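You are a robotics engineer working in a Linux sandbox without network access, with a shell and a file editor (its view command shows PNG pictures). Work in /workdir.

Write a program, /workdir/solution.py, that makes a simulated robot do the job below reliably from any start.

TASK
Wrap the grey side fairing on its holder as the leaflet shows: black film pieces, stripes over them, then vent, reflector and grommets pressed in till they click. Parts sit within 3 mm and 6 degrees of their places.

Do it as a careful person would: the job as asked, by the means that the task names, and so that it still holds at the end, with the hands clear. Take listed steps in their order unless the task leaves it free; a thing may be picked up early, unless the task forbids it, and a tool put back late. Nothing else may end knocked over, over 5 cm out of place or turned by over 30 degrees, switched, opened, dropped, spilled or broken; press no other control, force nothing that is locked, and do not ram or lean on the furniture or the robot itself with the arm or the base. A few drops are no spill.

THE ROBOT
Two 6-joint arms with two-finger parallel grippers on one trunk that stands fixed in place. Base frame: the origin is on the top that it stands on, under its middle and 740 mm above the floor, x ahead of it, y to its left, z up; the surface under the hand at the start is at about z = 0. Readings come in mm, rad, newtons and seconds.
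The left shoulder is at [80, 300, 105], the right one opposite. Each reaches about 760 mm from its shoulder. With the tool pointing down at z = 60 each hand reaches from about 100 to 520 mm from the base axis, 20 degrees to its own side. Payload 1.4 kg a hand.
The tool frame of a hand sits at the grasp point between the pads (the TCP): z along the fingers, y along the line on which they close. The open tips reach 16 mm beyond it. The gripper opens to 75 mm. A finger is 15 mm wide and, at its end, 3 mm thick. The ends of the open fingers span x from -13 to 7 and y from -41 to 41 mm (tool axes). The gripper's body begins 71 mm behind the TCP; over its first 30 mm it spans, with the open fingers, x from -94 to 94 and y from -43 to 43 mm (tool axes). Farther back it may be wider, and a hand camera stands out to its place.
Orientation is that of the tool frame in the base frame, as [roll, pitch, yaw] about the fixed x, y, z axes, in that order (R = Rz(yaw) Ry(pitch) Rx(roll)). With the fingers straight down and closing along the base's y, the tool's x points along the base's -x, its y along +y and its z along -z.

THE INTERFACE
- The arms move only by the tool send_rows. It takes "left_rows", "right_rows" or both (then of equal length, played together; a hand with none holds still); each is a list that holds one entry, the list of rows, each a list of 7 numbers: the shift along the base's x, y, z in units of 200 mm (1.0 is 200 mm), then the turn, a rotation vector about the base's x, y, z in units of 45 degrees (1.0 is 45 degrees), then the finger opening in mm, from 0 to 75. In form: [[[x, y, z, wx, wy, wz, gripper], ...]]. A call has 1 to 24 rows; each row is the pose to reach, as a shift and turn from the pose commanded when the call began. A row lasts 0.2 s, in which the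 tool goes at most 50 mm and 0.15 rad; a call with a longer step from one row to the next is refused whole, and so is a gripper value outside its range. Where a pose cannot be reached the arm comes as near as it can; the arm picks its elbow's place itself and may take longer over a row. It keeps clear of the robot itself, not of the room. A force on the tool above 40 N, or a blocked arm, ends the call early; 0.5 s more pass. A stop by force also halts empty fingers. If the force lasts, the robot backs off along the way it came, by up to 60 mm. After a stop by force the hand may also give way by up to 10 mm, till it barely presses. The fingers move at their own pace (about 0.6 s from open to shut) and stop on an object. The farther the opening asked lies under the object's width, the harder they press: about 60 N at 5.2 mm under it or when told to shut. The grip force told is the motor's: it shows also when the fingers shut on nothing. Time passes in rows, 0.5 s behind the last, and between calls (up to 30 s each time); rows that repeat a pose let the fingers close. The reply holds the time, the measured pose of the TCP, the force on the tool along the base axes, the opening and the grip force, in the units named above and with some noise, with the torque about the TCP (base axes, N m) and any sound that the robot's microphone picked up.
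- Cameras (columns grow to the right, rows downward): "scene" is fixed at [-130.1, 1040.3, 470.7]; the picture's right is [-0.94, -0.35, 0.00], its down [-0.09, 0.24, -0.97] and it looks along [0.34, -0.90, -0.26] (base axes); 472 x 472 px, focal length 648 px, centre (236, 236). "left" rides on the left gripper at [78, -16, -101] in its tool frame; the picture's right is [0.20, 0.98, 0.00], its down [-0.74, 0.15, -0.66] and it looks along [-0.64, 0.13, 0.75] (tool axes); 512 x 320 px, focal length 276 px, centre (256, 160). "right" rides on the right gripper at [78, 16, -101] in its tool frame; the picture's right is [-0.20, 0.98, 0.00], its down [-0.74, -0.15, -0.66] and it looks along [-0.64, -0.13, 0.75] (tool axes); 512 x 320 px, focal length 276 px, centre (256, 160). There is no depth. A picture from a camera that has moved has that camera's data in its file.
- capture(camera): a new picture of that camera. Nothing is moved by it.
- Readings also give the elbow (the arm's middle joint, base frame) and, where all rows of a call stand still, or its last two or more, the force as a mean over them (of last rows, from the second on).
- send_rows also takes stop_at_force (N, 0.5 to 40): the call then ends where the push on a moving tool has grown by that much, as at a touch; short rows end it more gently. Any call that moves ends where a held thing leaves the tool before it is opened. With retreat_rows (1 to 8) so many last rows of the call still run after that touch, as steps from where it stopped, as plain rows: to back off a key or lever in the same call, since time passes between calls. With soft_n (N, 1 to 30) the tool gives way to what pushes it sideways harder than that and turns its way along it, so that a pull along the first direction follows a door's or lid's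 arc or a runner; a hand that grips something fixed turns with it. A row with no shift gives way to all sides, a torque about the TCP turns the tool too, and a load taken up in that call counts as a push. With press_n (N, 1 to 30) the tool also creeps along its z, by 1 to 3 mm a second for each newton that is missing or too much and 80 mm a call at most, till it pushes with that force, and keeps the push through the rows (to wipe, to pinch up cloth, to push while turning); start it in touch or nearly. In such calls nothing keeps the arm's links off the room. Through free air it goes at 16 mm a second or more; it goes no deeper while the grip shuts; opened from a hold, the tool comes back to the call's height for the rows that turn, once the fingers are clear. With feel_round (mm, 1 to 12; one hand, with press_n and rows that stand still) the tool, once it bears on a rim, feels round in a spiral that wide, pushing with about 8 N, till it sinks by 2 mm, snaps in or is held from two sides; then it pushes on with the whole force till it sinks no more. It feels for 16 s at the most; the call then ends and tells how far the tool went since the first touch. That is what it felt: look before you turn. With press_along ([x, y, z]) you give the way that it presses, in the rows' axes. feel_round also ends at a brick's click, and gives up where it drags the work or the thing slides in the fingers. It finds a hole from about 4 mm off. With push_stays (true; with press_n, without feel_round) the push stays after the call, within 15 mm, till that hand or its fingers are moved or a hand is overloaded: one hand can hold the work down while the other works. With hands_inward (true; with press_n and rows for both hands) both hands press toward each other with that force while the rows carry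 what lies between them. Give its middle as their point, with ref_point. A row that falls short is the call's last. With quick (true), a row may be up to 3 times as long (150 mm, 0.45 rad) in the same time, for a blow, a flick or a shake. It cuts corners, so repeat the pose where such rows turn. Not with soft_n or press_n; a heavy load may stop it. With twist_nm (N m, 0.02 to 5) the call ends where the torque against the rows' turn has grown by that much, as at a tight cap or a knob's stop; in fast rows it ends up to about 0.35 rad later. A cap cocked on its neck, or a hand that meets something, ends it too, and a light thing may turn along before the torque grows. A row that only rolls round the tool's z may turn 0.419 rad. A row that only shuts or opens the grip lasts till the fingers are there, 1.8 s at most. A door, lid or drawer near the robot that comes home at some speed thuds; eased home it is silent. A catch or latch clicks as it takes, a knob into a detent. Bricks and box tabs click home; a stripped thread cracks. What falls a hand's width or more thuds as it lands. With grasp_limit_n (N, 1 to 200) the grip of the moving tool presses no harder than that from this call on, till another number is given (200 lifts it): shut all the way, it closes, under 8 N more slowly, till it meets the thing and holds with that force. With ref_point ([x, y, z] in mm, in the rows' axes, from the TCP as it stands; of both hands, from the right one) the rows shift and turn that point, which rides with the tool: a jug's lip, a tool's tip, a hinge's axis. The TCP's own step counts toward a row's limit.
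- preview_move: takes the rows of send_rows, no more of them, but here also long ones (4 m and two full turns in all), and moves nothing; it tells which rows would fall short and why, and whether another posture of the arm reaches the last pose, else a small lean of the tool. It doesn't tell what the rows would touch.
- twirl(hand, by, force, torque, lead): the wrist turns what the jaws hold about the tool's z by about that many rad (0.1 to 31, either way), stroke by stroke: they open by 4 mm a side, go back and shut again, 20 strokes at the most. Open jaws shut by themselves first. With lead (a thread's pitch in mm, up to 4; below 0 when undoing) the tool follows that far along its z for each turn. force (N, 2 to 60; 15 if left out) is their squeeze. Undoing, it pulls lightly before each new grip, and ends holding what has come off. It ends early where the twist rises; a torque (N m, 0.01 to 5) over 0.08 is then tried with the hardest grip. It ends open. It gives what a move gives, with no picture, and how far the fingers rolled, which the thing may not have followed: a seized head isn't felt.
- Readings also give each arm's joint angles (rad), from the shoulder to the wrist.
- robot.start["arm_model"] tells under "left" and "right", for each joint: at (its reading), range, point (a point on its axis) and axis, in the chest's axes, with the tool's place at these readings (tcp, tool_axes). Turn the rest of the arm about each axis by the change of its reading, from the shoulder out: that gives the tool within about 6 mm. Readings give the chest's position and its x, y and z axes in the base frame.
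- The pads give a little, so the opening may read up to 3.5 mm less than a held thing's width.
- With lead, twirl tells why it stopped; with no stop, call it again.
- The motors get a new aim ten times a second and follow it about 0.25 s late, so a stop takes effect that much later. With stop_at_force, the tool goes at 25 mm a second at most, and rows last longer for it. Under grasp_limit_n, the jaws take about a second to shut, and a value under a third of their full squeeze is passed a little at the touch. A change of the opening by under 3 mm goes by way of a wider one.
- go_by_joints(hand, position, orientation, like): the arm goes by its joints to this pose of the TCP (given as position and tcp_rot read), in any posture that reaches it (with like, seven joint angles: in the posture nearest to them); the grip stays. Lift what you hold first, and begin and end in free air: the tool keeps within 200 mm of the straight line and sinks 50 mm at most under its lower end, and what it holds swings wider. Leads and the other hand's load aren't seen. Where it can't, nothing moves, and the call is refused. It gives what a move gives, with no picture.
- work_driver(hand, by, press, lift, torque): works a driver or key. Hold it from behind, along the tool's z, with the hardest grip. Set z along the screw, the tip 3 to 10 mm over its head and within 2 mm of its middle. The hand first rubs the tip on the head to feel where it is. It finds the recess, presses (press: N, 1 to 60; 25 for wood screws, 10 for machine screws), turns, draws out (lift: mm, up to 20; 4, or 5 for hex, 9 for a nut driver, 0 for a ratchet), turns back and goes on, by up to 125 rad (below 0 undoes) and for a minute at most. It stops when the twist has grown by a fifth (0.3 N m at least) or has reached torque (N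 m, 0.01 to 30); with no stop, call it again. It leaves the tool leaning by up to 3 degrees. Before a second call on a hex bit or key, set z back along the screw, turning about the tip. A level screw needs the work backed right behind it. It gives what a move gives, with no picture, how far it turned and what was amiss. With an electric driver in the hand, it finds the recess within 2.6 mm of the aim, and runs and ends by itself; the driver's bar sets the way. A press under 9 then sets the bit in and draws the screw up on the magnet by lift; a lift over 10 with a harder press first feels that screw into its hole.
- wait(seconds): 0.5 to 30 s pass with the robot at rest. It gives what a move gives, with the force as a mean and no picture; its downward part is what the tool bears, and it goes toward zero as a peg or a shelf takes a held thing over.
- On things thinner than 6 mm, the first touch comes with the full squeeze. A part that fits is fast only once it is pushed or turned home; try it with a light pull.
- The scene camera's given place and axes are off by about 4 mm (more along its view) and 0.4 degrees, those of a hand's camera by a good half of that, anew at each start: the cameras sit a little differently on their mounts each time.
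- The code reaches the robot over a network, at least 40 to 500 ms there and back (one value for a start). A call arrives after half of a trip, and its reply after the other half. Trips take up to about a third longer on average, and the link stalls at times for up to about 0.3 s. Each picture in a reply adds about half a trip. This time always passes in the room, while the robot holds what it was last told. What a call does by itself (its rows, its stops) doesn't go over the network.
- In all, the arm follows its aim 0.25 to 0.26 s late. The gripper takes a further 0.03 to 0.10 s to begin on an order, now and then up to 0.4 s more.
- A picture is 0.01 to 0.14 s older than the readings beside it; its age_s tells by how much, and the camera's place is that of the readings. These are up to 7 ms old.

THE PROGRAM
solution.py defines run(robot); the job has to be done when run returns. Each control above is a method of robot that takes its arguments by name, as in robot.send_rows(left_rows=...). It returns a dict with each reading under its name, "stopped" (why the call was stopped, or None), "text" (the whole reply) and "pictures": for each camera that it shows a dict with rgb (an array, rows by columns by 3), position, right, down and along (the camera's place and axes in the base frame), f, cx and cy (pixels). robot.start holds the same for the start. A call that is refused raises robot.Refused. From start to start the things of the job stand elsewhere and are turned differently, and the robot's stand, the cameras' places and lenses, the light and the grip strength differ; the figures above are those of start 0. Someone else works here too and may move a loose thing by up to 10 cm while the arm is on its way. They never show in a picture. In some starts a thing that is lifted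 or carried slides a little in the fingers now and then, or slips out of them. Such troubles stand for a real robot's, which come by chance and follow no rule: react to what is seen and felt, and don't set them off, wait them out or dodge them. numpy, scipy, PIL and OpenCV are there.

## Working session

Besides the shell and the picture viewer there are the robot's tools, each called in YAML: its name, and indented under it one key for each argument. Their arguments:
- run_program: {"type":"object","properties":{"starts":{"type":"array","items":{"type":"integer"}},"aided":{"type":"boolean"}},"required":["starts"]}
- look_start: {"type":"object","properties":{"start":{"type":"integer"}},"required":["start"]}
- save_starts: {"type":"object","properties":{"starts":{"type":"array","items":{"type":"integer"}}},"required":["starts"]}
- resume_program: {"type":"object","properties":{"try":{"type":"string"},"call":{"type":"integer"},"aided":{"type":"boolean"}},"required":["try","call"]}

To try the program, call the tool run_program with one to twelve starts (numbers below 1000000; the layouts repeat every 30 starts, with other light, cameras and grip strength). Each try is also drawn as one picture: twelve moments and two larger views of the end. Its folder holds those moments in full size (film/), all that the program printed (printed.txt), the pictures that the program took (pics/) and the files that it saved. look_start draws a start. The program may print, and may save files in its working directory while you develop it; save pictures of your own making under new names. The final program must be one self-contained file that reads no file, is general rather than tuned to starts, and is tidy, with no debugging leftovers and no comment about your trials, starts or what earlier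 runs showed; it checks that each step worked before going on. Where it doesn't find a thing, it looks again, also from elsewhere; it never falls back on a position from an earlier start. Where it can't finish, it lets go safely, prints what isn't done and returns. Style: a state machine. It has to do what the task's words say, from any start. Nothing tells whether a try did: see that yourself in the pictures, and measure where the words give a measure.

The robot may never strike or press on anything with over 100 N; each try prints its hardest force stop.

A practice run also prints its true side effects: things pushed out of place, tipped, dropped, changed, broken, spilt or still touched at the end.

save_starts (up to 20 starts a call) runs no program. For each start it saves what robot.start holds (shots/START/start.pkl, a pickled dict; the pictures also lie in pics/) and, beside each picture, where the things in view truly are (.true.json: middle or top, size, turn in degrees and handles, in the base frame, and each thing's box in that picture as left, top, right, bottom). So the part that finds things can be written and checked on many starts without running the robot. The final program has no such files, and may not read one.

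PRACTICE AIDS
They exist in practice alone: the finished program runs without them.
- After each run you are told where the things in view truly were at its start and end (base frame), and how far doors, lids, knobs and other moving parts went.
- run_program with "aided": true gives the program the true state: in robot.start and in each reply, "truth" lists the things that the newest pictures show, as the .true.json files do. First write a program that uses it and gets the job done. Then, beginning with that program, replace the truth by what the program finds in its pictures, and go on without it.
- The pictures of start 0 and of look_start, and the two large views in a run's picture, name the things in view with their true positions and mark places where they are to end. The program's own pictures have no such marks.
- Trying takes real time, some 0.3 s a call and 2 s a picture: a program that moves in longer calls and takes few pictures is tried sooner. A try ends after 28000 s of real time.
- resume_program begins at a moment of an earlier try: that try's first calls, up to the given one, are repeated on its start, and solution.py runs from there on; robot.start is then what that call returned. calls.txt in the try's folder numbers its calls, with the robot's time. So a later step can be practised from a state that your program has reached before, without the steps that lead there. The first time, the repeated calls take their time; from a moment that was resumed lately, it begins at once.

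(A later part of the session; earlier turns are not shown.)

```bash
cd /workdir && ls && wc -l src/*.py && cat src/h_film.py
```

```text
__pycache__
ba0.py
ba1.pkl
ba1.py
blk.py
build.py
cal3.py
ck.py
cnt
core.py
ed.py
fake.py
fg.py
fing.py
fing2.py
gm.py
hook.py
k0.py
kin1.py
lg.sh
lib.py
mont.py
mx.py
pics
plan.npy
plan.py
pm.py
prevql.pkl
pv.py
rd.py
replay.py
runs
scene.py
sh.py
shots
shots.py
solution.py
src
src_032
src_033
src_034
src_035
start0
t1.py
t_chain.py
t_chain2.py
t_droop.py
t_hinge.py
t_lv.py
t_ov.py
t_parts.py
t_path.py
t_plan.py
t_prev.py
t_prev2.py
t_prev3.py
t_prev4.py
t_probe.py
t_rec.py
t_why.py
t_why2.py
tl.py
v
vis.py
x_all.py
x_film.py
x_land.py
x_look.py
x_mix.py
x_peel.py
x_prev.py
x_short.py
x_stick.py
x_survey.py
zs.py
   146 src/a_head.py
    94 src/b_arm.py
   244 src/c_see.py
   196 src/d_things.py
   438 src/e_robot.py
   199 src/f_find.py
   108 src/g_cell.py
   347 src/h_film.py
   340 src/i_part.py
    34 src/j_job.py
  2146 total
# ------------------------------------------------------------------------------ sticking films

PITCHES, ROLLS = grid(deg(np.arange(15, 71, 5)), deg([0, -14, 14]))
PINCH_OPENING = 44
# The open fingers reach this far beyond the pinch, and lift the tab as they draw back and shut.
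SCOOP = 12
# A film is peeled along this slope (ahead and up, for each mm of its length).
PEEL = vec(0.66, 0, 0.94)
ROCKING = deg([7, -7, 9, -9, 12, -12, 14, -14])
# The stations of the holding hand.
PINCHING, STARTED, PEELED, RAISED, HANGING, TRAILING, RESTING = range(7)
# The tab's heights at the last three, as shares of the way from resting to hanging free.
SHARES = (1, 0.5, 0)
# A film whose far end rests at this slope still slides; once it lies flat its glue clings.
RESTING_SLOPE = deg(11)
PRESS = 6


def pinch_poses(side, skew, pitches, rolls):
    """The tool on a tab, in the film's axes: its pads slope down toward the film by the pitch."""
    return turn(X, rolls) @ turn(Y, pitches) @ turn(Z, skew) @ frame(np.zeros(3), side * Y, X)


def scooping(side, skew):
    """From the pinch to where the open fingers begin to shut, in the tool's frame."""
    return shift(SCOOP * vec(-side * np.sin(skew), 0, np.cos(skew)))


def cheapest_chain(costs, change):
    """Picks a column in each row of costs; change[i, j] is the price of going from column i to j."""
    total, choices = costs[0], []
    for row in costs[1:]:
        options = total[:, None] + change
        choices.append(options.argmin(0))
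        total = options.min(0) + row
    chain = [total.argmin()]
    for choice in reversed(choices):
        chain.append(choice[chain[-1]])
    return total.min(), chain[::-1]


class FilmWork:
    """The states that take one film from its liner to the fairing. Each returns the next state.

    One arm holds the film's tab. The other, the helper, watches it land and pins it down.
    """

    def __init__(self, cell, film):
        self.cell, self.film, self.name = cell, film, film.name
        self.holder = cell.arms[film.hand]
        self.helper = self.holder.other
        self.side = self.skew = self.pitches = self.rolls = None
        self.offset, self.share, self.looks = np.zeros(3), 1, 0
        self.fairing = self.shape = self.waiting = None

    def begin(self):
        return self.approach

    @property
    def target(self):
        return self.cell.fairing @ self.film.target

    @property
    def lying(self):
        """The film's pose on the fairing, as last seen."""
        x, y, heading = self.shape[:3]
        return self.film.target @ shift([x, y, 0]) @ turn(Z, heading)

    # Planning.

    def natural(self, pitch, share):
        """The shape that the film should have at that height. Its far end trails in from beyond its place."""
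        film = self.film
        height = np.interp(share, (0, 1), (film.height_for(pitch, RESTING_SLOPE), film.line(film.droop(pitch))[-1, 1]))
        return np.r_[(4 + 0.08 * film.free) * share, 0, 0, 0, film.droop(pitch, height)]

    def stations(self, pitches):
        """The hold on the film at each station, for each pitch."""
        film = self.film
        tab = self.cell.blocks[film.hand] @ film.on_liner @ shift(film.hold)
        pinch = tab @ shift(film.hinge * ((1 - np.cos(pitches))[..., None] * X + np.sin(pitches)[..., None] * Z))
        peel = [tab @ shift(way) for way in (34 * PEEL, (film.free + 12) * PEEL, (film.free + 12) * PEEL + 16 * Z)]
        lay = [self.target @ shift([film.bent(self.natural(pitch, share), film.hold) + 16 * Z * (share == 1)
                                    for pitch in pitches]) for share in SHARES]
        return np.array(np.broadcast_arrays(pinch, *peel, *lay))

    def plan(self):
        """Chooses how the tab is pinched, and how the fingers lean at each station."""
        arm = self.holder
        liking = abs(PITCHES - deg(37)) / deg([10, 100, 100, 100, 60, 40, 15])[:, None]
        liking[PINCHING] += np.where(PITCHES < deg(24), np.inf, np.maximum(PITCHES - deg(45), 0) / deg(2))
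        liking += vec(2.5, 2, 0.7, 0.2, 0.7, 3, np.finfo(float).max)[:, None] * (ROLLS != 0)
        change = 2 * (PITCHES[:, None] - PITCHES) ** 2 + 2 * (ROLLS[:, None] - ROLLS) ** 2
        stations = self.stations(PITCHES)
        best = (1e9, None)
        for skew, side in itertools.product(deg(sorted(range(-60, 61, 10), key=abs)), (1, -1)):
            price = (skew / deg(25)) ** 2
            if price > best[0]:
                break
            tools = stations @ pinch_poses(side, skew, PITCHES, ROLLS)
            costs = liking + arm.strain(tools.reshape(-1, 4, 4), SHUT).reshape(liking.shape)
            for away in (scooping(side, skew), shift(-30 * Z)):
                costs[PINCHING] += arm.strain(tools[PINCHING] @ away, PINCH_OPENING)
            for angle in ROCKING[2:4] if self.film.broad else ():
                rocked = stations[PINCHING] @ shift(10 * Z) @ pinch_poses(side, skew, PITCHES, ROLLS + angle)
                costs[PINCHING] += np.minimum(arm.strain(rocked, SHUT), 8) / 2
            cost, chain = cheapest_chain(costs, change)
            if cost + price < best[0]:
                best = cost + price, (side, skew, PITCHES[chain], ROLLS[chain])
        if best[1] is None:
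            raise Trouble(f'the {arm.hand} arm cannot bring the {self.name} to its place')
        self.side, self.skew, self.pitches, self.rolls = best[1]

    def tools(self):
        holds = self.stations(self.pitches).diagonal().transpose(2, 0, 1)
        return holds @ pinch_poses(self.side, self.skew, self.pitches, self.rolls)

    def attitude(self, share):
        return [np.interp(share, SHARES[::-1], angles[:RAISED:-1]) for angles in (self.pitches, self.rolls)]

    def expected(self, share):
        return self.natural(self.attitude(share)[0], share)

    def over_facet(self, share, up=0):
        """The holder's tool pose at that height over the facet, with all that has been corrected."""
        hold = self.film.bent(self.expected(share), self.film.hold)
        return self.target @ shift(hold + self.offset + up * Z) @ pinch_poses(self.side, self.skew, *self.attitude(share))

    # Taking the film.

    def see_block(self, spread):
        """Brings the block's pose up to date with the holder's camera; tells whether it was found."""
        arm, cell = self.holder, self.cell
        fit = fit_block(arm.snap(), cell.blocks[arm.hand], cell.films_on(arm.hand), spread)
        if fit is not None:
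            cell.set_block(arm.hand, fit.pose)
        return fit is not None

    def approach(self):
        """Brings the open fingers before the tab, and makes sure where it is."""
        self.cell.park(self.helper)
        for _ in range(3):
            self.plan()
            self.holder.travel(self.tools()[PINCHING] @ shift(-30 * Z), PINCH_OPENING, rest=2)
            if self.see_block(2 * NEARLY_KNOWN):
                return self.pinch
            self.cell.find_block(self.holder)
        raise Trouble(f'the {self.name} is not to be seen on its liner')

    def pinch(self):
        arm = self.holder
        arm.glide(self.tools()[PINCHING] @ shift(-22 * Z), self.tools()[PINCHING], pace=8, rest=2)
        self.see_block(NEARLY_KNOWN)
        pinch = self.tools()[PINCHING]
        deep = pinch @ scooping(self.side, self.skew)
        arm.glide(deep, pace=5, rest=2)
        arm.play(arm.solve(between(deep, pinch, np.arange(1, 11) / 10)), 4, gradually=True)
        arm.settle(pinch, 1.2, 2)
        arm.set_grip(SHUT)
        return self.peel

    def rock_loose(self, tool):
        """Rocks the tab from side to side under a light pull, for a harder one would tip the block."""
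        arm, block = self.holder, self.cell.blocks[self.holder.hand]
        pivot = frame(place(tool), block[:3, 0], Z)
        for angle in ROCKING:
            rocked = pivot @ turn(X, angle) @ inv(pivot) @ tool
            if np.isfinite(arm.strain(rocked[None], SHUT)[0]):
                arm.follow(arm.solve(rocked[None]), pace=10, rest=1, in_air=False)
                if norm(arm.lag()) < 3:
                    return True
        return False

    def peel(self):
        """Lifts the plate behind the tab straight up first, for pushed along itself it would jam."""
        arm, tools = self.holder, self.tools()
        upward = shift(self.cell.blocks[arm.hand][:3, :3] @ vec(4, 0, 11))
        way = line_through([tools[PINCHING], upward @ tools[PINCHING], *tools[STARTED:RAISED + 1]])
        rocked = False
        for part in np.split(way, [3, 5, 7, 9, 12]):
            arm.follow(arm.solve(part), pace=6 if len(part) <= 3 else 10, in_air=False)
            if norm(arm.lag()) > 5.5 and np.isfinite(arm.strain(part[-1:], SHUT)[0]):
                rocked = True
                if not self.rock_loose(part[-1]) and norm(arm.lag()) > 16:
                    arm.glide(tools[PINCHING], pace=4, in_air=False)
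                    raise Trouble(f'the {self.name} does not come off its liner')
        if rocked or self.film.broad:
            # A broad film comes off with a bend at the fingertips, and straightens when they ease.
            arm.set_grip(3)
            arm.set_grip(SHUT)
        view = arm.snap()
        points = apply(self.cell.blocks[arm.hand] @ self.film.on_liner, self.film.spots(5, 4))
        points = points[view.shows(points)]
        if len(points) > 5 and (whiteness(*view.colours(view.project(points))) > 0).mean() < 0.15:
            raise Trouble(f'the {self.name} is still on its liner')
        return self.carry

    def carry(self):
        arm, (pitch, roll) = self.holder, (self.pitches[RAISED], self.rolls[RAISED])
        ahead, down = self.film.line(self.film.droop(pitch)).T
        hanging = apply(inv(pinch_poses(self.side, self.skew, pitch, roll)), np.c_[ahead, 0 * ahead, -down])
        with arm.carrying(hanging, 8):
            arm.travel(self.over_facet(1, 16), pace=25, rest=4)
        self.cell.sight_fairing(arm, self.bare(arm.snap(), self.expected(1), 16))
        return self.land

    # Putting it in its place.

    def bare(self, view, shape, up=0):
        """The view without what the film covers when it has that shape."""
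        return view.without(apply(self.target, self.film.bent(shape, self.film.plates()) + up * Z), 6)

    def measure(self, view, expected):
        """Sees which shape the film has on the fairing; tells whether it was found."""
        film, cell = self.film, self.cell
        fit = fit_fairing(self.bare(view, expected), self.fairing, cell.done, 2 * NEARLY_KNOWN, (7, 5, 3, 2, 2))
        if fit is not None:
            self.fairing = fit.pose
        elif self.fairing is cell.fairing:
            return False
        shape = fit_film(view, film, self.fairing @ film.target, expected)
        if shape is not None:
            self.shape = shape
        return shape is not None

    def watch(self, arm, *shapes):
        """Finds a place from where an arm's camera sees the film in these shapes, and measures the first."""
        film, target = self.film, self.target
        outline = Edges.polygon(film.outline, film.kind, 10).points
        points = np.vstack([apply(target, film.bent(shape, outline[outline[:, 0] > film.held + 6]) + 2 * Z)
                            for shape in shapes])
        for aside in (0.15 * X, 0.6 * X, -0.3 * X, 0.15 * X - 0.5 * target[:3, 0]):
            view = arm.look_at(points, 200, aside - 0.45 * target[:3, 0] - target[:3, 2])
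            self.fairing = self.cell.fairing
            if view is not None and self.measure(view, shapes[0]):
                return
        raise Trouble(f'the {self.name} is not to be seen on the fairing')

    def land(self):
        """Trails the film's far end onto the fairing."""
        self.share, self.looks, self.shape = 0.35, 0, None
        way = [self.over_facet(1, 16), *map(self.over_facet, (1, 0.9, 0.75, 0.55, self.share))]
        self.holder.claim = list(self.holder.solve(np.array([way[0], self.over_facet(0)])))
        self.holder.glide(*way, pace=8, rest=2, in_air=False)
        return self.steer

    def steer(self):
        """Slides the film's far end about until the helper sees that the film will lie in its place."""
        film, expected = self.film, self.expected(self.share)
        if self.shape is None or not self.measure(self.helper.snap(), expected):
            self.watch(self.helper, expected, self.expected(0))
        astray, heading = self.shape[:2] - expected[:2], self.shape[2]
        if self.share == 0 and max(norm(astray), abs(heading) / deg(1.6)) < 0.7 + 0.06 * self.looks:
            return self.pin
        self.looks += 1
        if self.looks > 30:
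            raise Trouble(f'the {self.name} will not go to its place')
        self.offset[:2] -= astray * (1 if norm(astray) > 4 or self.share else 0.55)
        if abs(heading) > deg(0.9):
            self.turn_hand(-heading, expected)
        if norm(astray) < 4 and abs(heading) < deg(3):
            self.share = 0
        self.holder.glide(self.over_facet(self.share), pace=5, rest=2, in_air=False)
        return self.steer

    def turn_hand(self, angle, shape):
        """Turns the film about its middle, as far as the holder's joints let it."""
        skew, offset, pitch = self.skew, self.offset, shape[4]
        ahead, down = self.film.line(shape[4:])[-1]
        for part in (0.85, 0.4, 0):
            self.skew = skew + part * angle / np.cos(pitch)
            self.offset = offset - part * angle * (ahead + down * np.tan(pitch) - self.film.length / 2) * Y
            if joint_room(self.holder.solve(np.array([self.over_facet(self.share), self.over_facet(0)]))).min() > 0.02:
                break

    # Sticking it down.

    def fingertips_on(self, arm, spots):
        """Free tool poses that set the shut fingertips on these spots of the film, or None."""
        lying = self.cell.fairing @ self.lying
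        return arm.fingertips_on(apply(lying, spots), lying[:3, 2])

    def dab(self, arm, tools):
        """Presses the film down at each of the tool poses, and stays pressing at the last."""
        normal = self.target[:3, 2]
        arm.travel(shift(22 * normal) @ tools[0], SHUT)
        arm.glide(shift(9 * normal) @ tools[0], pace=8, rest=1)
        arm.settle(shift(8 * normal) @ tools[0], 1.3, 3)
        pecks = arm.pecks(tools, normal, PRESS)
        for _ in range(len(pecks) + 2):
            some, last = pecks[:3], len(pecks) <= 3
            if arm.play(some.reshape(-1, 6)[:-2 if last else None], in_air=False):
                if last and -arm.lag() @ normal > 3:
                    return
                pecks = pecks[-1:] if last else pecks[3:]
        raise Trouble(f'the {self.name} was not pressed down')

    def lift_off(self, arm, tool):
        arm.glide(tool, shift(22 * self.target[:3, 2]) @ tool, pace=10, rest=1)

    def pin(self):
        """The helper presses the film's far end down, and stays there while the holder lets go."""
        film, holder = self.film, self.holder
        pitch = self.pitches[RESTING]
        away = shift(self.target[:3, :3] @ (34 * vec(-np.cos(pitch), 0, np.sin(pitch)))) @ self.over_facet(0)
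        holder.claim = [holder.solve(away)]
        x = film.length / 2 - 11
        tools = self.fingertips_on(self.helper, vec(x, np.mean(film.span(x)), 0)[None])
        if tools is None:
            raise Trouble(f'the {self.helper.hand} arm cannot reach the {self.name}')
        self.dab(self.helper, tools)
        self.let_go(away)
        holder.claim = []
        self.lift_off(self.helper, tools[-1])
        self.waiting = [film.spots(SPACING, 4.5)[::-1]]
        return self.smooth

    def let_go(self, away):
        self.holder.set_grip(AJAR)
        self.holder.glide(away, pace=6, in_air=False)

    def smooth(self):
        """Presses the film down, from its far end to its tab, as much of it as one arm reaches."""
        spots = self.waiting[0]
        for arm in (self.helper, self.holder):
            self.cell.park(arm.other)
            tools = self.fingertips_on(arm, spots)
            if tools is not None:
                self.dab(arm, tools)
                self.lift_off(arm, tools[-1])
                del self.waiting[0]
                return self.smooth if self.waiting else self.check
        if len(spots) < 2:
            raise Trouble(f'neither arm can press the {self.name} down')
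        self.waiting[:1] = np.array_split(spots, 2)
        return self.smooth

    def check(self):
        self.cell.park(self.holder)
        self.watch(self.helper, 0 * self.shape)
        self.cell.done[self.name] = self.lying
        return None


SPACING = 12
```

```bash
cd /workdir && cat hook.py && cat t_plan.py && cat x_film.py && cat build.py
```

```text
# ---- dev hook (not in the final program)
import pickle as _pk, sys as _sys, time as _time, traceback as _tb, types as _ty, io as _io
np.set_printoptions(precision=2,suppress=True,linewidth=200)
_REC=[]; _LOG=open('log.txt','w',buffering=1); _N=[0]; _CK={}
def log(*a): print(f'[{_N[0]}]',*a,file=_LOG)
class _Robot:
    def __init__(s,r): s.r=r; s.start=r.start; s.Refused=r.Refused; _REC.append(('start',{},r.start))
    def __getattr__(s,name):
        def call(**k):
            o=getattr(s.r,name)(**k); _REC.append((name,k,o)); _N[0]+=1
            if name!='capture':
                extra=[l for l in o['text'].split('\n') if l and not l.startswith(('stops so far','t:','left_','right_','chest','left joints','right joints'))]
                if extra and name!='preview_move': log('  !',name,[a for a in k if 'rows' in a],' | '.join(extra)[:300])
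            return o
        return call
class _P(_pk.Pickler):
    def persistent_id(s,o):
        if isinstance(o,_Robot): return 'robot'
        if isinstance(o,Film): return ('film',FILMS.index(o))
        if isinstance(o,type) and globals().get(o.__name__) is o and o is not Rotation: return ('class',o.__name__)
        if isinstance(o,Part): return ('part',PARTS.index(o))
def _dump(o): b=_io.BytesIO(); _P(b).dump(o); return b.getvalue()
def _load(b,robot):
    class U(_pk.Unpickler):
        def persistent_load(s,p): return robot if p=='robot' else FILMS[p[1]] if p[0]=='film' else PARTS[p[1]] if p[0]=='part' else globals()[p[1]]
    return U(_io.BytesIO(b)).load()
def dev(main):
    def run(robot):
        t=_time.process_time()
        try: main(_Robot(robot))
        except Exception: log(_tb.format_exc()); print('DEV CRASH')
        finally: log('cpu',_time.process_time()-t); _pk.dump(_REC,open('rec.pkl','wb')); _pk.dump(_CK,open('ck.pkl','wb'))
    return run
def watch(owner,name,say):
    f=getattr(owner,name) if not isinstance(owner,dict) else owner[name]
    def g(*a,**k):
        r=f(*a,**k); say(r,*a,**k); return r
    g.__name__=name
    if isinstance(owner,dict): owner[name]=g
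    else: setattr(owner,name,g)
def _st(T): return step_of(T)*[1,1,1,57.3,57.3,57.3]
_fit0=Fit.__init__
def _fit(s,views,e,pose,spread,reaches):
    _fit0(s,views,e,pose,spread,reaches); log('   fit',_sys._getframe(1).f_code.co_name,f'{s.found}/{s.seen}',_st(inv(pose)@s.pose))
Fit.__init__=_fit
def make_job(robot):
    if not RESUME: return Job(robot)
    ck=_pk.load(open(f'/workdir/runs/{RESUME[0]}/ck.pkl','rb')); _N[0]=RESUME[1]
    return _load(ck[RESUME[1]],robot)
def drive(job,stop=lambda name,piece: False):
    _JOB[:]=[job]
    while job.queue is not None:
        name,piece=job.state.__name__,getattr(job.state.__self__,'name','')
        _CK[_N[0]]=_dump(job)
        if name!='steer': log('STATE',name,piece,'t',job.cell.arms['left'].reply['t'])
        if stop(name,piece): break
        job.step()
watch(FilmWork,'plan',lambda r,s: log('plan',s.name,'edge',s.edge,'pitch',np.degrees(s.pitches).round(),'roll',np.sign(s.rolls),'skew %.0f'%np.degrees(s.skew),'side',s.side))
def _meas(r,s,v,ex):
    if not r: log('measure FAILED'); return
    f=s.film; h=f.hold(s.edge); ta=f.bent(s.shape,f.tip)-f.bent(ex,f.tip); tb=f.bent(s.shape,h)-f.bent(ex,h)
    if not ex[4:].any(): log('FINAL',s.name,'x y deg',s.shape[:3]*(1,1,57.3),'corner %.1f'%norm(f.bent(s.shape,f.outline)-f.outline).max()); return
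    log('meas L%.2f r%d'%(LEVELS[s.level],s.repeats),'tip %5.1f %5.1f'%tuple(ta[:2]),'tab %5.1f %5.1f %5.1f'%tuple(tb),'hd %4.1f'%np.degrees(s.shape[2]),'sl %2.0f'%np.degrees(s.shape[-1]),'off',s.offset.round(1),'skew %.0f'%np.degrees(s.skew),'F' if s.fairing is not s.cell.fairing else '-')
watch(FilmWork,'measure',_meas)
def _blk(s,spread,f=FilmWork.see_block):
    a=s.tools()[PINCHING]; r=f(s,spread); b=s.tools()[PINCHING]; B=s.cell.blocks[s.holder.hand][:3,:3]
    log('see_block',r,'moved',(place(b)-place(a))@B,'tool off',(place(s.holder.tool)-place(b))@B); return r
FilmWork.see_block=_blk
watch(FilmWork,'dab',lambda r,s,a,tools: log('dab',a.hand,len(tools),'off',(place(a.tool)-place(tools[-1]))@(s.cell.fairing@s.lying)[:3,:3],'lean %.0f'%np.degrees(np.arccos(-tools[0][:3,2]@(s.cell.fairing@s.lying)[:3,2])),'force',a.force))
_LAG=[]
watch(Arm,'lag',lambda r,s: _LAG.append(int(round(norm(r)))) if _sys._getframe(2).f_code.co_name=='peel' else None)
watch(FilmWork,'peel',lambda r,s: (log('lags',_LAG),_LAG.clear()))
def variant():
    import os,re
    log('cwd',os.getcwd()); m=re.search(r'start(\d+)',os.getcwd())
    if m and not RESUME: return int(m.group(1))//30
    for k in range(100):
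        try: os.mkdir(f'/workdir/cnt/{k}'); return k
        except FileExistsError: pass
def half_survey(c,hand):
    for arm in c.arms.values():
        up = shift(75 * Z) @ arm.tool; outward = unit(np.cross(Z, place(up) - shoulder(arm.hand)))
        arm.glide(frame(place(up), up[:3, 0], apply(turn(outward, deg(-20)), -Z)))
    arm=c.arms[hand]; c.park(arm.other); c.calibrate(arm); c.find_block(arm); del c.bench.solids['unknown']
watch(Search,'examine',lambda r,s,part,p: log('examine',part.name,p.round(),None if r is None else (place(r).round(1),'tilt %.0f'%np.degrees(np.arccos(min(1,r[2,2]))))))
watch(Search,'scan',lambda r,s,a,b: log('scan unseen',s.unseen.sum(),[(x[1].name[0],*x[0][:2].round().astype(int).tolist(),round(float(x[2]),1)) for x in s.blobs]))
watch(PartWork,'plan',lambda r,s: log('plan',s.name,s.arm.hand,s.hole,'pick z',(s.pose@s.grasp)[:3,2],'x',(s.pose@s.grasp)[:3,0],'place z',(s.goal@s.grasp)[:3,2],'x',(s.goal@s.grasp)[:3,0],place(s.goal).round()))
watch(PartWork,'in_hand',lambda r,s,v: log('in_hand',r,'tips',place(s.grasp),'z',s.grasp[:3,2],'opening',s.arm.opening))
_JOB=[]
def _pushlog(r,s,f,*a,**k):
    w=_JOB[0].work
    if f.any(): log('push',f[2],'force',s.force,'part-goal',place(inv(w.goal)@s.tool@inv(w.grasp)),'op',s.opening,s.heard)
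watch(Arm,'push',_pushlog)
watch(PartWork,'probe',lambda r,s,o: log('probe',o[:2],'->',r,'turn',np.degrees(rotvec(inv(s.goal)@s.arm.tool@inv(s.grasp))),'F',s.arm.force,s.arm.heard))
from scene import *
import sys,time
for i in map(int,sys.argv[1:] or range(30)):
    c=cell(i); out=[]
    for f in FILMS:
        if f.hand not in c.blocks: out.append('?'); continue
        w=FilmWork(c,f)
        try: w.plan(); out.append("%+d%+d p%d/%d s%d r"%(w.edge,w.side,*np.degrees(w.pitches[[0,6]]).round(),round(np.degrees(w.skew)))+"".join(str(int(r!=0)) for r in w.rolls))
        except Trouble: out.append('FAIL')
    print(i,' | '.join(out),flush=True)

@dev
def run(robot):
    global SPACING
    job=make_job(robot); v=variant()%3
    SPACING=18
    if not RESUME: job.queue=[job.queue[i] for i in ((0,5,3),(1,4,2),(2,3,0))[v]]
    drive(job)
"""build.py [final | dev x_foo.py [RUN CALL]]"""
import glob,sys
src=''.join(open(f).read() for f in sorted(glob.glob('/workdir/src/*.py'))).rstrip()+'\n'
open('/workdir/core.py','w').write(src)
a=sys.argv
if len(a)>1:
    res=f'RESUME={(a[3],int(a[4])) if len(a)>4 else None}\n'
    open('/workdir/solution.py','w').write(src if a[1]=='final' else src+'\n\n'+res+open('/workdir/hook.py').read()+'\n'+open(a[2]).read())
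```

```bash
cd /workdir && cat src/d_things.py && cat src/j_job.py
```

```text
# ---------------------------------------------------------------------- shapes of the things

# The fairing's frame: x from nose to tail, y away from the robot, z up from the bench.
TOP = np.array([(-58.6, -13.9, 42), (43.2, -13.9, 42), (43.2, 19.8, 42), (-58.6, 19.8, 42)])
RIM = np.array([(-136.2, 9.4, 25.0), (-95.9, -38.0, 33.8), (-86.4, -49.3, 30.0), (39.6, -57.1, 27.3),
                (74.8, -39.0, 33.5), (105.5, -23.2, 25.2), (95.2, 42.8, 28.0), (77.1, 45.2, 32.9),
                (-40.5, 61.1, 27.2), (-85.9, 36.5, 36.0)])
FOOT = RIM[[0, 2, 3, 5, 6, 8]] * (1, 1, 0) + (0, 0, 13)
FACETS = {'near': np.vstack([TOP[0], RIM[1:5], TOP[1]]), 'tail': np.vstack([TOP[1], RIM[4:8], TOP[2]]),
          'far': np.vstack([TOP[2], RIM[7:], TOP[3]]), 'nose': np.vstack([TOP[3], RIM[9], RIM[:2], TOP[0]])}
SLOT = np.array([(-50.4, -3.2, 42), (7.5, -7.2, 42), (7.5, 12.7, 42), (-50.4, 8.7, 42)])
REFLECTOR_HOLE = vec(27.35, 2.77, 42)
LUG_HOLES = np.array([(29.4, 68.3, 24.1), (122.05, 10.5, 24.1), (-52.4, -68.0, 24.1)])
TRAY = np.array([(-1, -1, 0), (1, -1, 0), (1, 1, 0), (-1, 1, 0)]) * (148, 94, 0) + (0, 0, 20)


def plane_through(polygon):
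    normal = unit(np.cross(polygon, np.roll(polygon, -1, 0)).sum(0))
    return np.r_[normal, normal @ polygon.mean(0)]


def wall(a, b):
    normal = unit(np.cross(b - a, Z))
    return np.r_[normal, normal @ a]


def inset(polygon, margin):
    walls = np.array([wall(a, b) for a, b in sides(polygon)])
    return np.array([np.r_[np.linalg.solve([u[:2], v[:2]], [u[3] - margin, v[3] - margin]), 0]
                     for u, v in zip(np.roll(walls, 1, 0), walls)])


FAIRING = Solid([plane_through(face) for face in (TOP, *FACETS.values())] + [wall(a, b) for a, b in sides(FOOT)])


# A film that juts out this far begins to hang down.
BENDING_LENGTH = 48


class Film:
    """A film piece. Its frame lies in its middle, with x pointing away from the tab.

    target is its place on the fairing and on_liner its place on its hand's liner block. It bends
    like a chain of plates. The fingertips reach to x = held on the first plate, hinge before its end.
    A shape of the film is its shift (x, y) and heading from the target, its sideways lean, and
    the slopes of its plates.
    """

    def __init__(self, name, hand, facet, lane, kind=DARK_GREY, stripe=None):
        self.name, self.hand, self.facet, self.kind = name, hand, facet, kind
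        plane = plane_through(FACETS[facet])
        self.target = frame(FACETS[facet].mean(0), SIDE[hand] * X, plane[:3])
        if stripe is None:
            outline = inset(apply(inv(self.target), FACETS[facet]) * (1, 1, 0), 1.5)
            middle = (outline.min(0) + outline.max(0)) / 2
            self.outline, self.target = outline - middle, self.target @ shift(middle)
        else:
            x, y, length, slant = stripe
            self.target[:3, 3] = x, y, (plane[3] - plane[:2] @ (x, y)) / plane[2]
            self.outline = np.array([(u * (length - abs(slant)) / 2 + v * slant / 2, 6 * v, 0)
                                     for u, v in ((-1, -1), (1, -1), (1, 1), (-1, 1))])
        self.length = np.ptp(self.outline[:, 0])
        self.on_liner = shift([self.length / 2 - 108, lane, 70.5])
        self.broad = np.ptp(self.outline[:, 1]) > 55
        self.joints = np.linspace(-0.5, 0.5, round(self.length / 23.5) + 1) * self.length
        self.held = min(self.joints[1] - 7, self.joints[0] + 14)
        self.hinge, self.free = self.joints[1] - self.held, self.length / 2 - self.held
        low, high = self.span(self.held - 4)
        leeway = max((high - low) / 2 - 12, 0)
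        foremost = self.outline[self.outline[:, 0].argmin(), 1]
        self.hold = vec(self.held, np.clip(foremost, (low + high) / 2 - leeway, (low + high) / 2 + leeway), 0)

    def span(self, x):
        """From where to where in y the film reaches at x."""
        ys = [a[1] + (b[1] - a[1]) * (x - a[0]) / (b[0] - a[0]) for a, b in sides(self.outline)
              if (a[0] <= x) != (b[0] <= x)]
        return min(ys), max(ys)

    def line(self, slopes):
        """How far the end of each plate is ahead of and below the hold."""
        lengths = np.diff(np.r_[self.held, self.joints[1:]])
        return np.cumsum(np.c_[np.cos(slopes), np.sin(slopes)] * lengths[:, None], 0)

    @functools.lru_cache(None)
    def droop(self, pitch, height=np.inf):
        """The plates' slopes when the tab is held at this pitch and height over a surface."""
        link = self.joints[1] - self.joints[0]
        widths, hinges = (vec(*(np.ptp(self.span(x)) for x in self.joints[1:-1] + off)) for off in (link / 2, 0.01))

        def slopes(bends):
            return pitch + np.r_[0, np.cumsum(bends)]

        def energy(bends):
            down = self.line(slopes(bends))[:, 1]
            return ((BENDING_LENGTH / link) ** 3 * hinges @ bends ** 2 - widths @ (down[1:] + down[:-1]) / link
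                    + 10 * (np.maximum(down - height, 0) ** 2).sum())

        return slopes(minimize(energy, np.r_[-pitch, np.zeros(len(hinges) - 1)]).x)

    @functools.lru_cache(None)
    def height_for(self, pitch, slope):
        """How high the tab must be held for the last plate to rest on a surface at this slope."""
        heights = np.linspace(0.2, 1, 17) * self.line(self.droop(pitch))[-1, 1]
        return np.interp(slope, [self.droop(pitch, height)[-1] for height in heights], heights)

    def bent(self, shape, points):
        """Where points of the film are, in the target's frame, when it has that shape."""
        x, y, heading, lean, *slopes = shape
        back, up = (np.interp(points[..., 0], self.joints,
                              np.r_[np.cumsum((np.diff(self.joints) * part(slopes))[::-1])[::-1], 0])
                    for part in (np.cos, np.sin))
        points = np.stack([np.maximum(points[..., 0], self.length / 2) - back, points[..., 1] + lean * up, up], -1)
        return apply(shift([x, y, 0]) @ turn(Z, heading), points)

    def plates(self):
        """Points on the outline of each plate."""
        return np.array([[(x, y, 0) for x in np.linspace(a + 0.1, b - 0.1, 4) for y in self.span(x)]
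                         for a, b in zip(self.joints, self.joints[1:])])

    def spots(self, spacing, margin):
        """Points all over the film, row after row from the tab on."""
        ends = vec(margin - self.length / 2), vec(self.length / 2 - margin)
        points = []
        for k, x in enumerate(ends[0] + np.r_[0, spaced(*ends, spacing)] * (ends[1] - ends[0])):
            low, high = self.span(x)
            half = max((high - low) / 2 - margin, 0)
            ys = (low + high) / 2 + (np.linspace(-half, half, 1 + int(np.ceil(2 * half / spacing))) if half > 3 else 0)
            points += [(x, y, 0) for y in np.atleast_1d(ys)[::(-1) ** k]]
        return np.array(points)


FILMS = [Film('long film', 'right', 'near', 74.2),
         Film('tapered film', 'left', 'far', -74.2),
         Film('pointed film', 'left', 'nose', 8.2),
         Film('short film', 'right', 'tail', -5.9),
         Film('red stripe', 'left', 'far', 84.5, RED, (-5.1, 33.0, 80, -10)),
         Film('teal stripe', 'right', 'near', -84.4, TEAL, (-10.6, -27.15, 102, 10))]

# A liner block's frame: x from the edge with the tabs to the back, z up from the bench.
LINER = np.array([(-1, -1, 0), (1, -1, 0), (1, 1, 0), (-1, 1, 0)]) * (82.3, 102.5, 0) + (0, 0, 70)


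def lathe(*rings):
    """The corners of a round convex body with these (radius, z) rings."""
    circle = apply(turn(Z, np.arange(20) * np.pi / 10), X)
    return np.vstack([radius * circle + z * Z for radius, z in rings])


def slab(*corner_pairs):
    """The corners of a convex body: each (x, y, z) and its mirror image in y."""
    return np.vstack([corner_pairs, np.multiply(corner_pairs, (1, -1, 1))])


class Part:
    """A kind of press-in part. Its frame lies under its head, with the peg along -z.

    The first of its convex pieces is the one that the pads hold, at the height grip_at.
    """

    def __init__(self, name, pieces, places, grip_at, lens=False, bore=0):
        self.name, self.pieces, self.places, self.grip_at = name, pieces, places, grip_at
        self.lens, self.bore = lens, bore
        points = np.vstack(pieces)
        self.low, self.high = points.min(0), points.max(0)
        self.middle, self.radius = (self.low + self.high) / 2, norm(self.high - self.low) / 2
        self.points, self.depth = points, -self.low[2]
        self.round = self.high[0] < 1.2 * self.high[1]
        if self.round:
            tilts = [(heading, tilt, 0) for tilt in range(0, 181, 18)
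                     for heading in 360 * spaced([0], [360 * np.sin(deg(tilt))], 18)]
        else:
            tilts = itertools.product(range(0, 360, 10), [0], range(0, 360, 30))
        self.attitudes = np.array([turn(Z, a) @ turn(Y, b) @ turn(X, c) for a, b, c in deg(list(tilts))])

    def edges(self, view, pose):
        edges = Edges.outline(self.pieces, [DARK] * len(self.pieces), view, pose)
        sight = unit(apply(inv(pose), view.eye))[2]
        if self.lens and sight > 0:
            return Edges.join([edges[edges.points[:, 2] < 6.3], Edges.outline(self.pieces[-1:], [ORANGE], view, pose)])
        if self.bore and abs(sight) > 0.5:
            return Edges.join([edges, Edges.circle((self.high if sight > 0 else self.low) * Z, self.bore, DARK, 10)])
        return edges


LOUVRES = [slab((x - 3, w, 2.1), (x + 3, w, 2.1), (x + 1.4, w, 11.9), (x + 2.1, w, 11.9))
           for x, w in np.linspace((-24.2, 5.6), (23.8, 9.2), 7)]
VENT = Part('vent', [*np.roll(LOUVRES, 4, 0),
    slab((-32.4, 9.6, 0), (-32.4, 9.6, 2.1), (32.4, 13.9, 0), (32.4, 13.9, 2.1)),
    slab((-28, 5.3, 0), (-28, 5.3, -7), (28, 9.3, 0), (28, 9.3, -7))], {'vent': SLOT.mean(0)}, 7)
REFLECTOR = Part('reflector', [lathe((11.9, 0), (11.9, 6.3)), lathe((3, 0), (3, -9)),
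                               lathe((11.1, 6.4), (11.1, 9), (9, 11))], {'reflector': REFLECTOR_HOLE}, 3.5, lens=True)
GROMMET = Part('grommet', [lathe((9.3, 0), (9.3, 8.4), (8, 9.6)), lathe((5.5, 0), (5.5, -6.2), (4.3, -7.4))],
               {f'grommet {k + 1}': hole for k, hole in enumerate(LUG_HOLES)}, 4.5, bore=2.5)
PARTS = [VENT, REFLECTOR, GROMMET]


# ----------------------------------------------------------------------------------- the job

class Job:
    """The state machine. A state is a method that returns the next state."""

    def __init__(self, robot):
        self.cell = Cell(robot)
        self.queue = ([FilmWork(self.cell, film) for film in FILMS]
                      + [PartWork(self.cell, part) for part in PARTS for _ in part.places])
        self.state = self.survey

    def survey(self):
        self.cell.survey()
        return self.next_piece

    def next_piece(self):
        self.work = self.queue.pop(0) if self.queue else None
        return self.finish if self.work is None else self.work.begin

    def finish(self):
        for arm in self.cell.arms.values():
            self.cell.park(arm)
        self.queue = None

    def step(self):
        self.state = self.state() or self.next_piece

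    def run(self):
        while self.queue is not None:
            self.step()


def run(robot):
    Job(robot).run()
```

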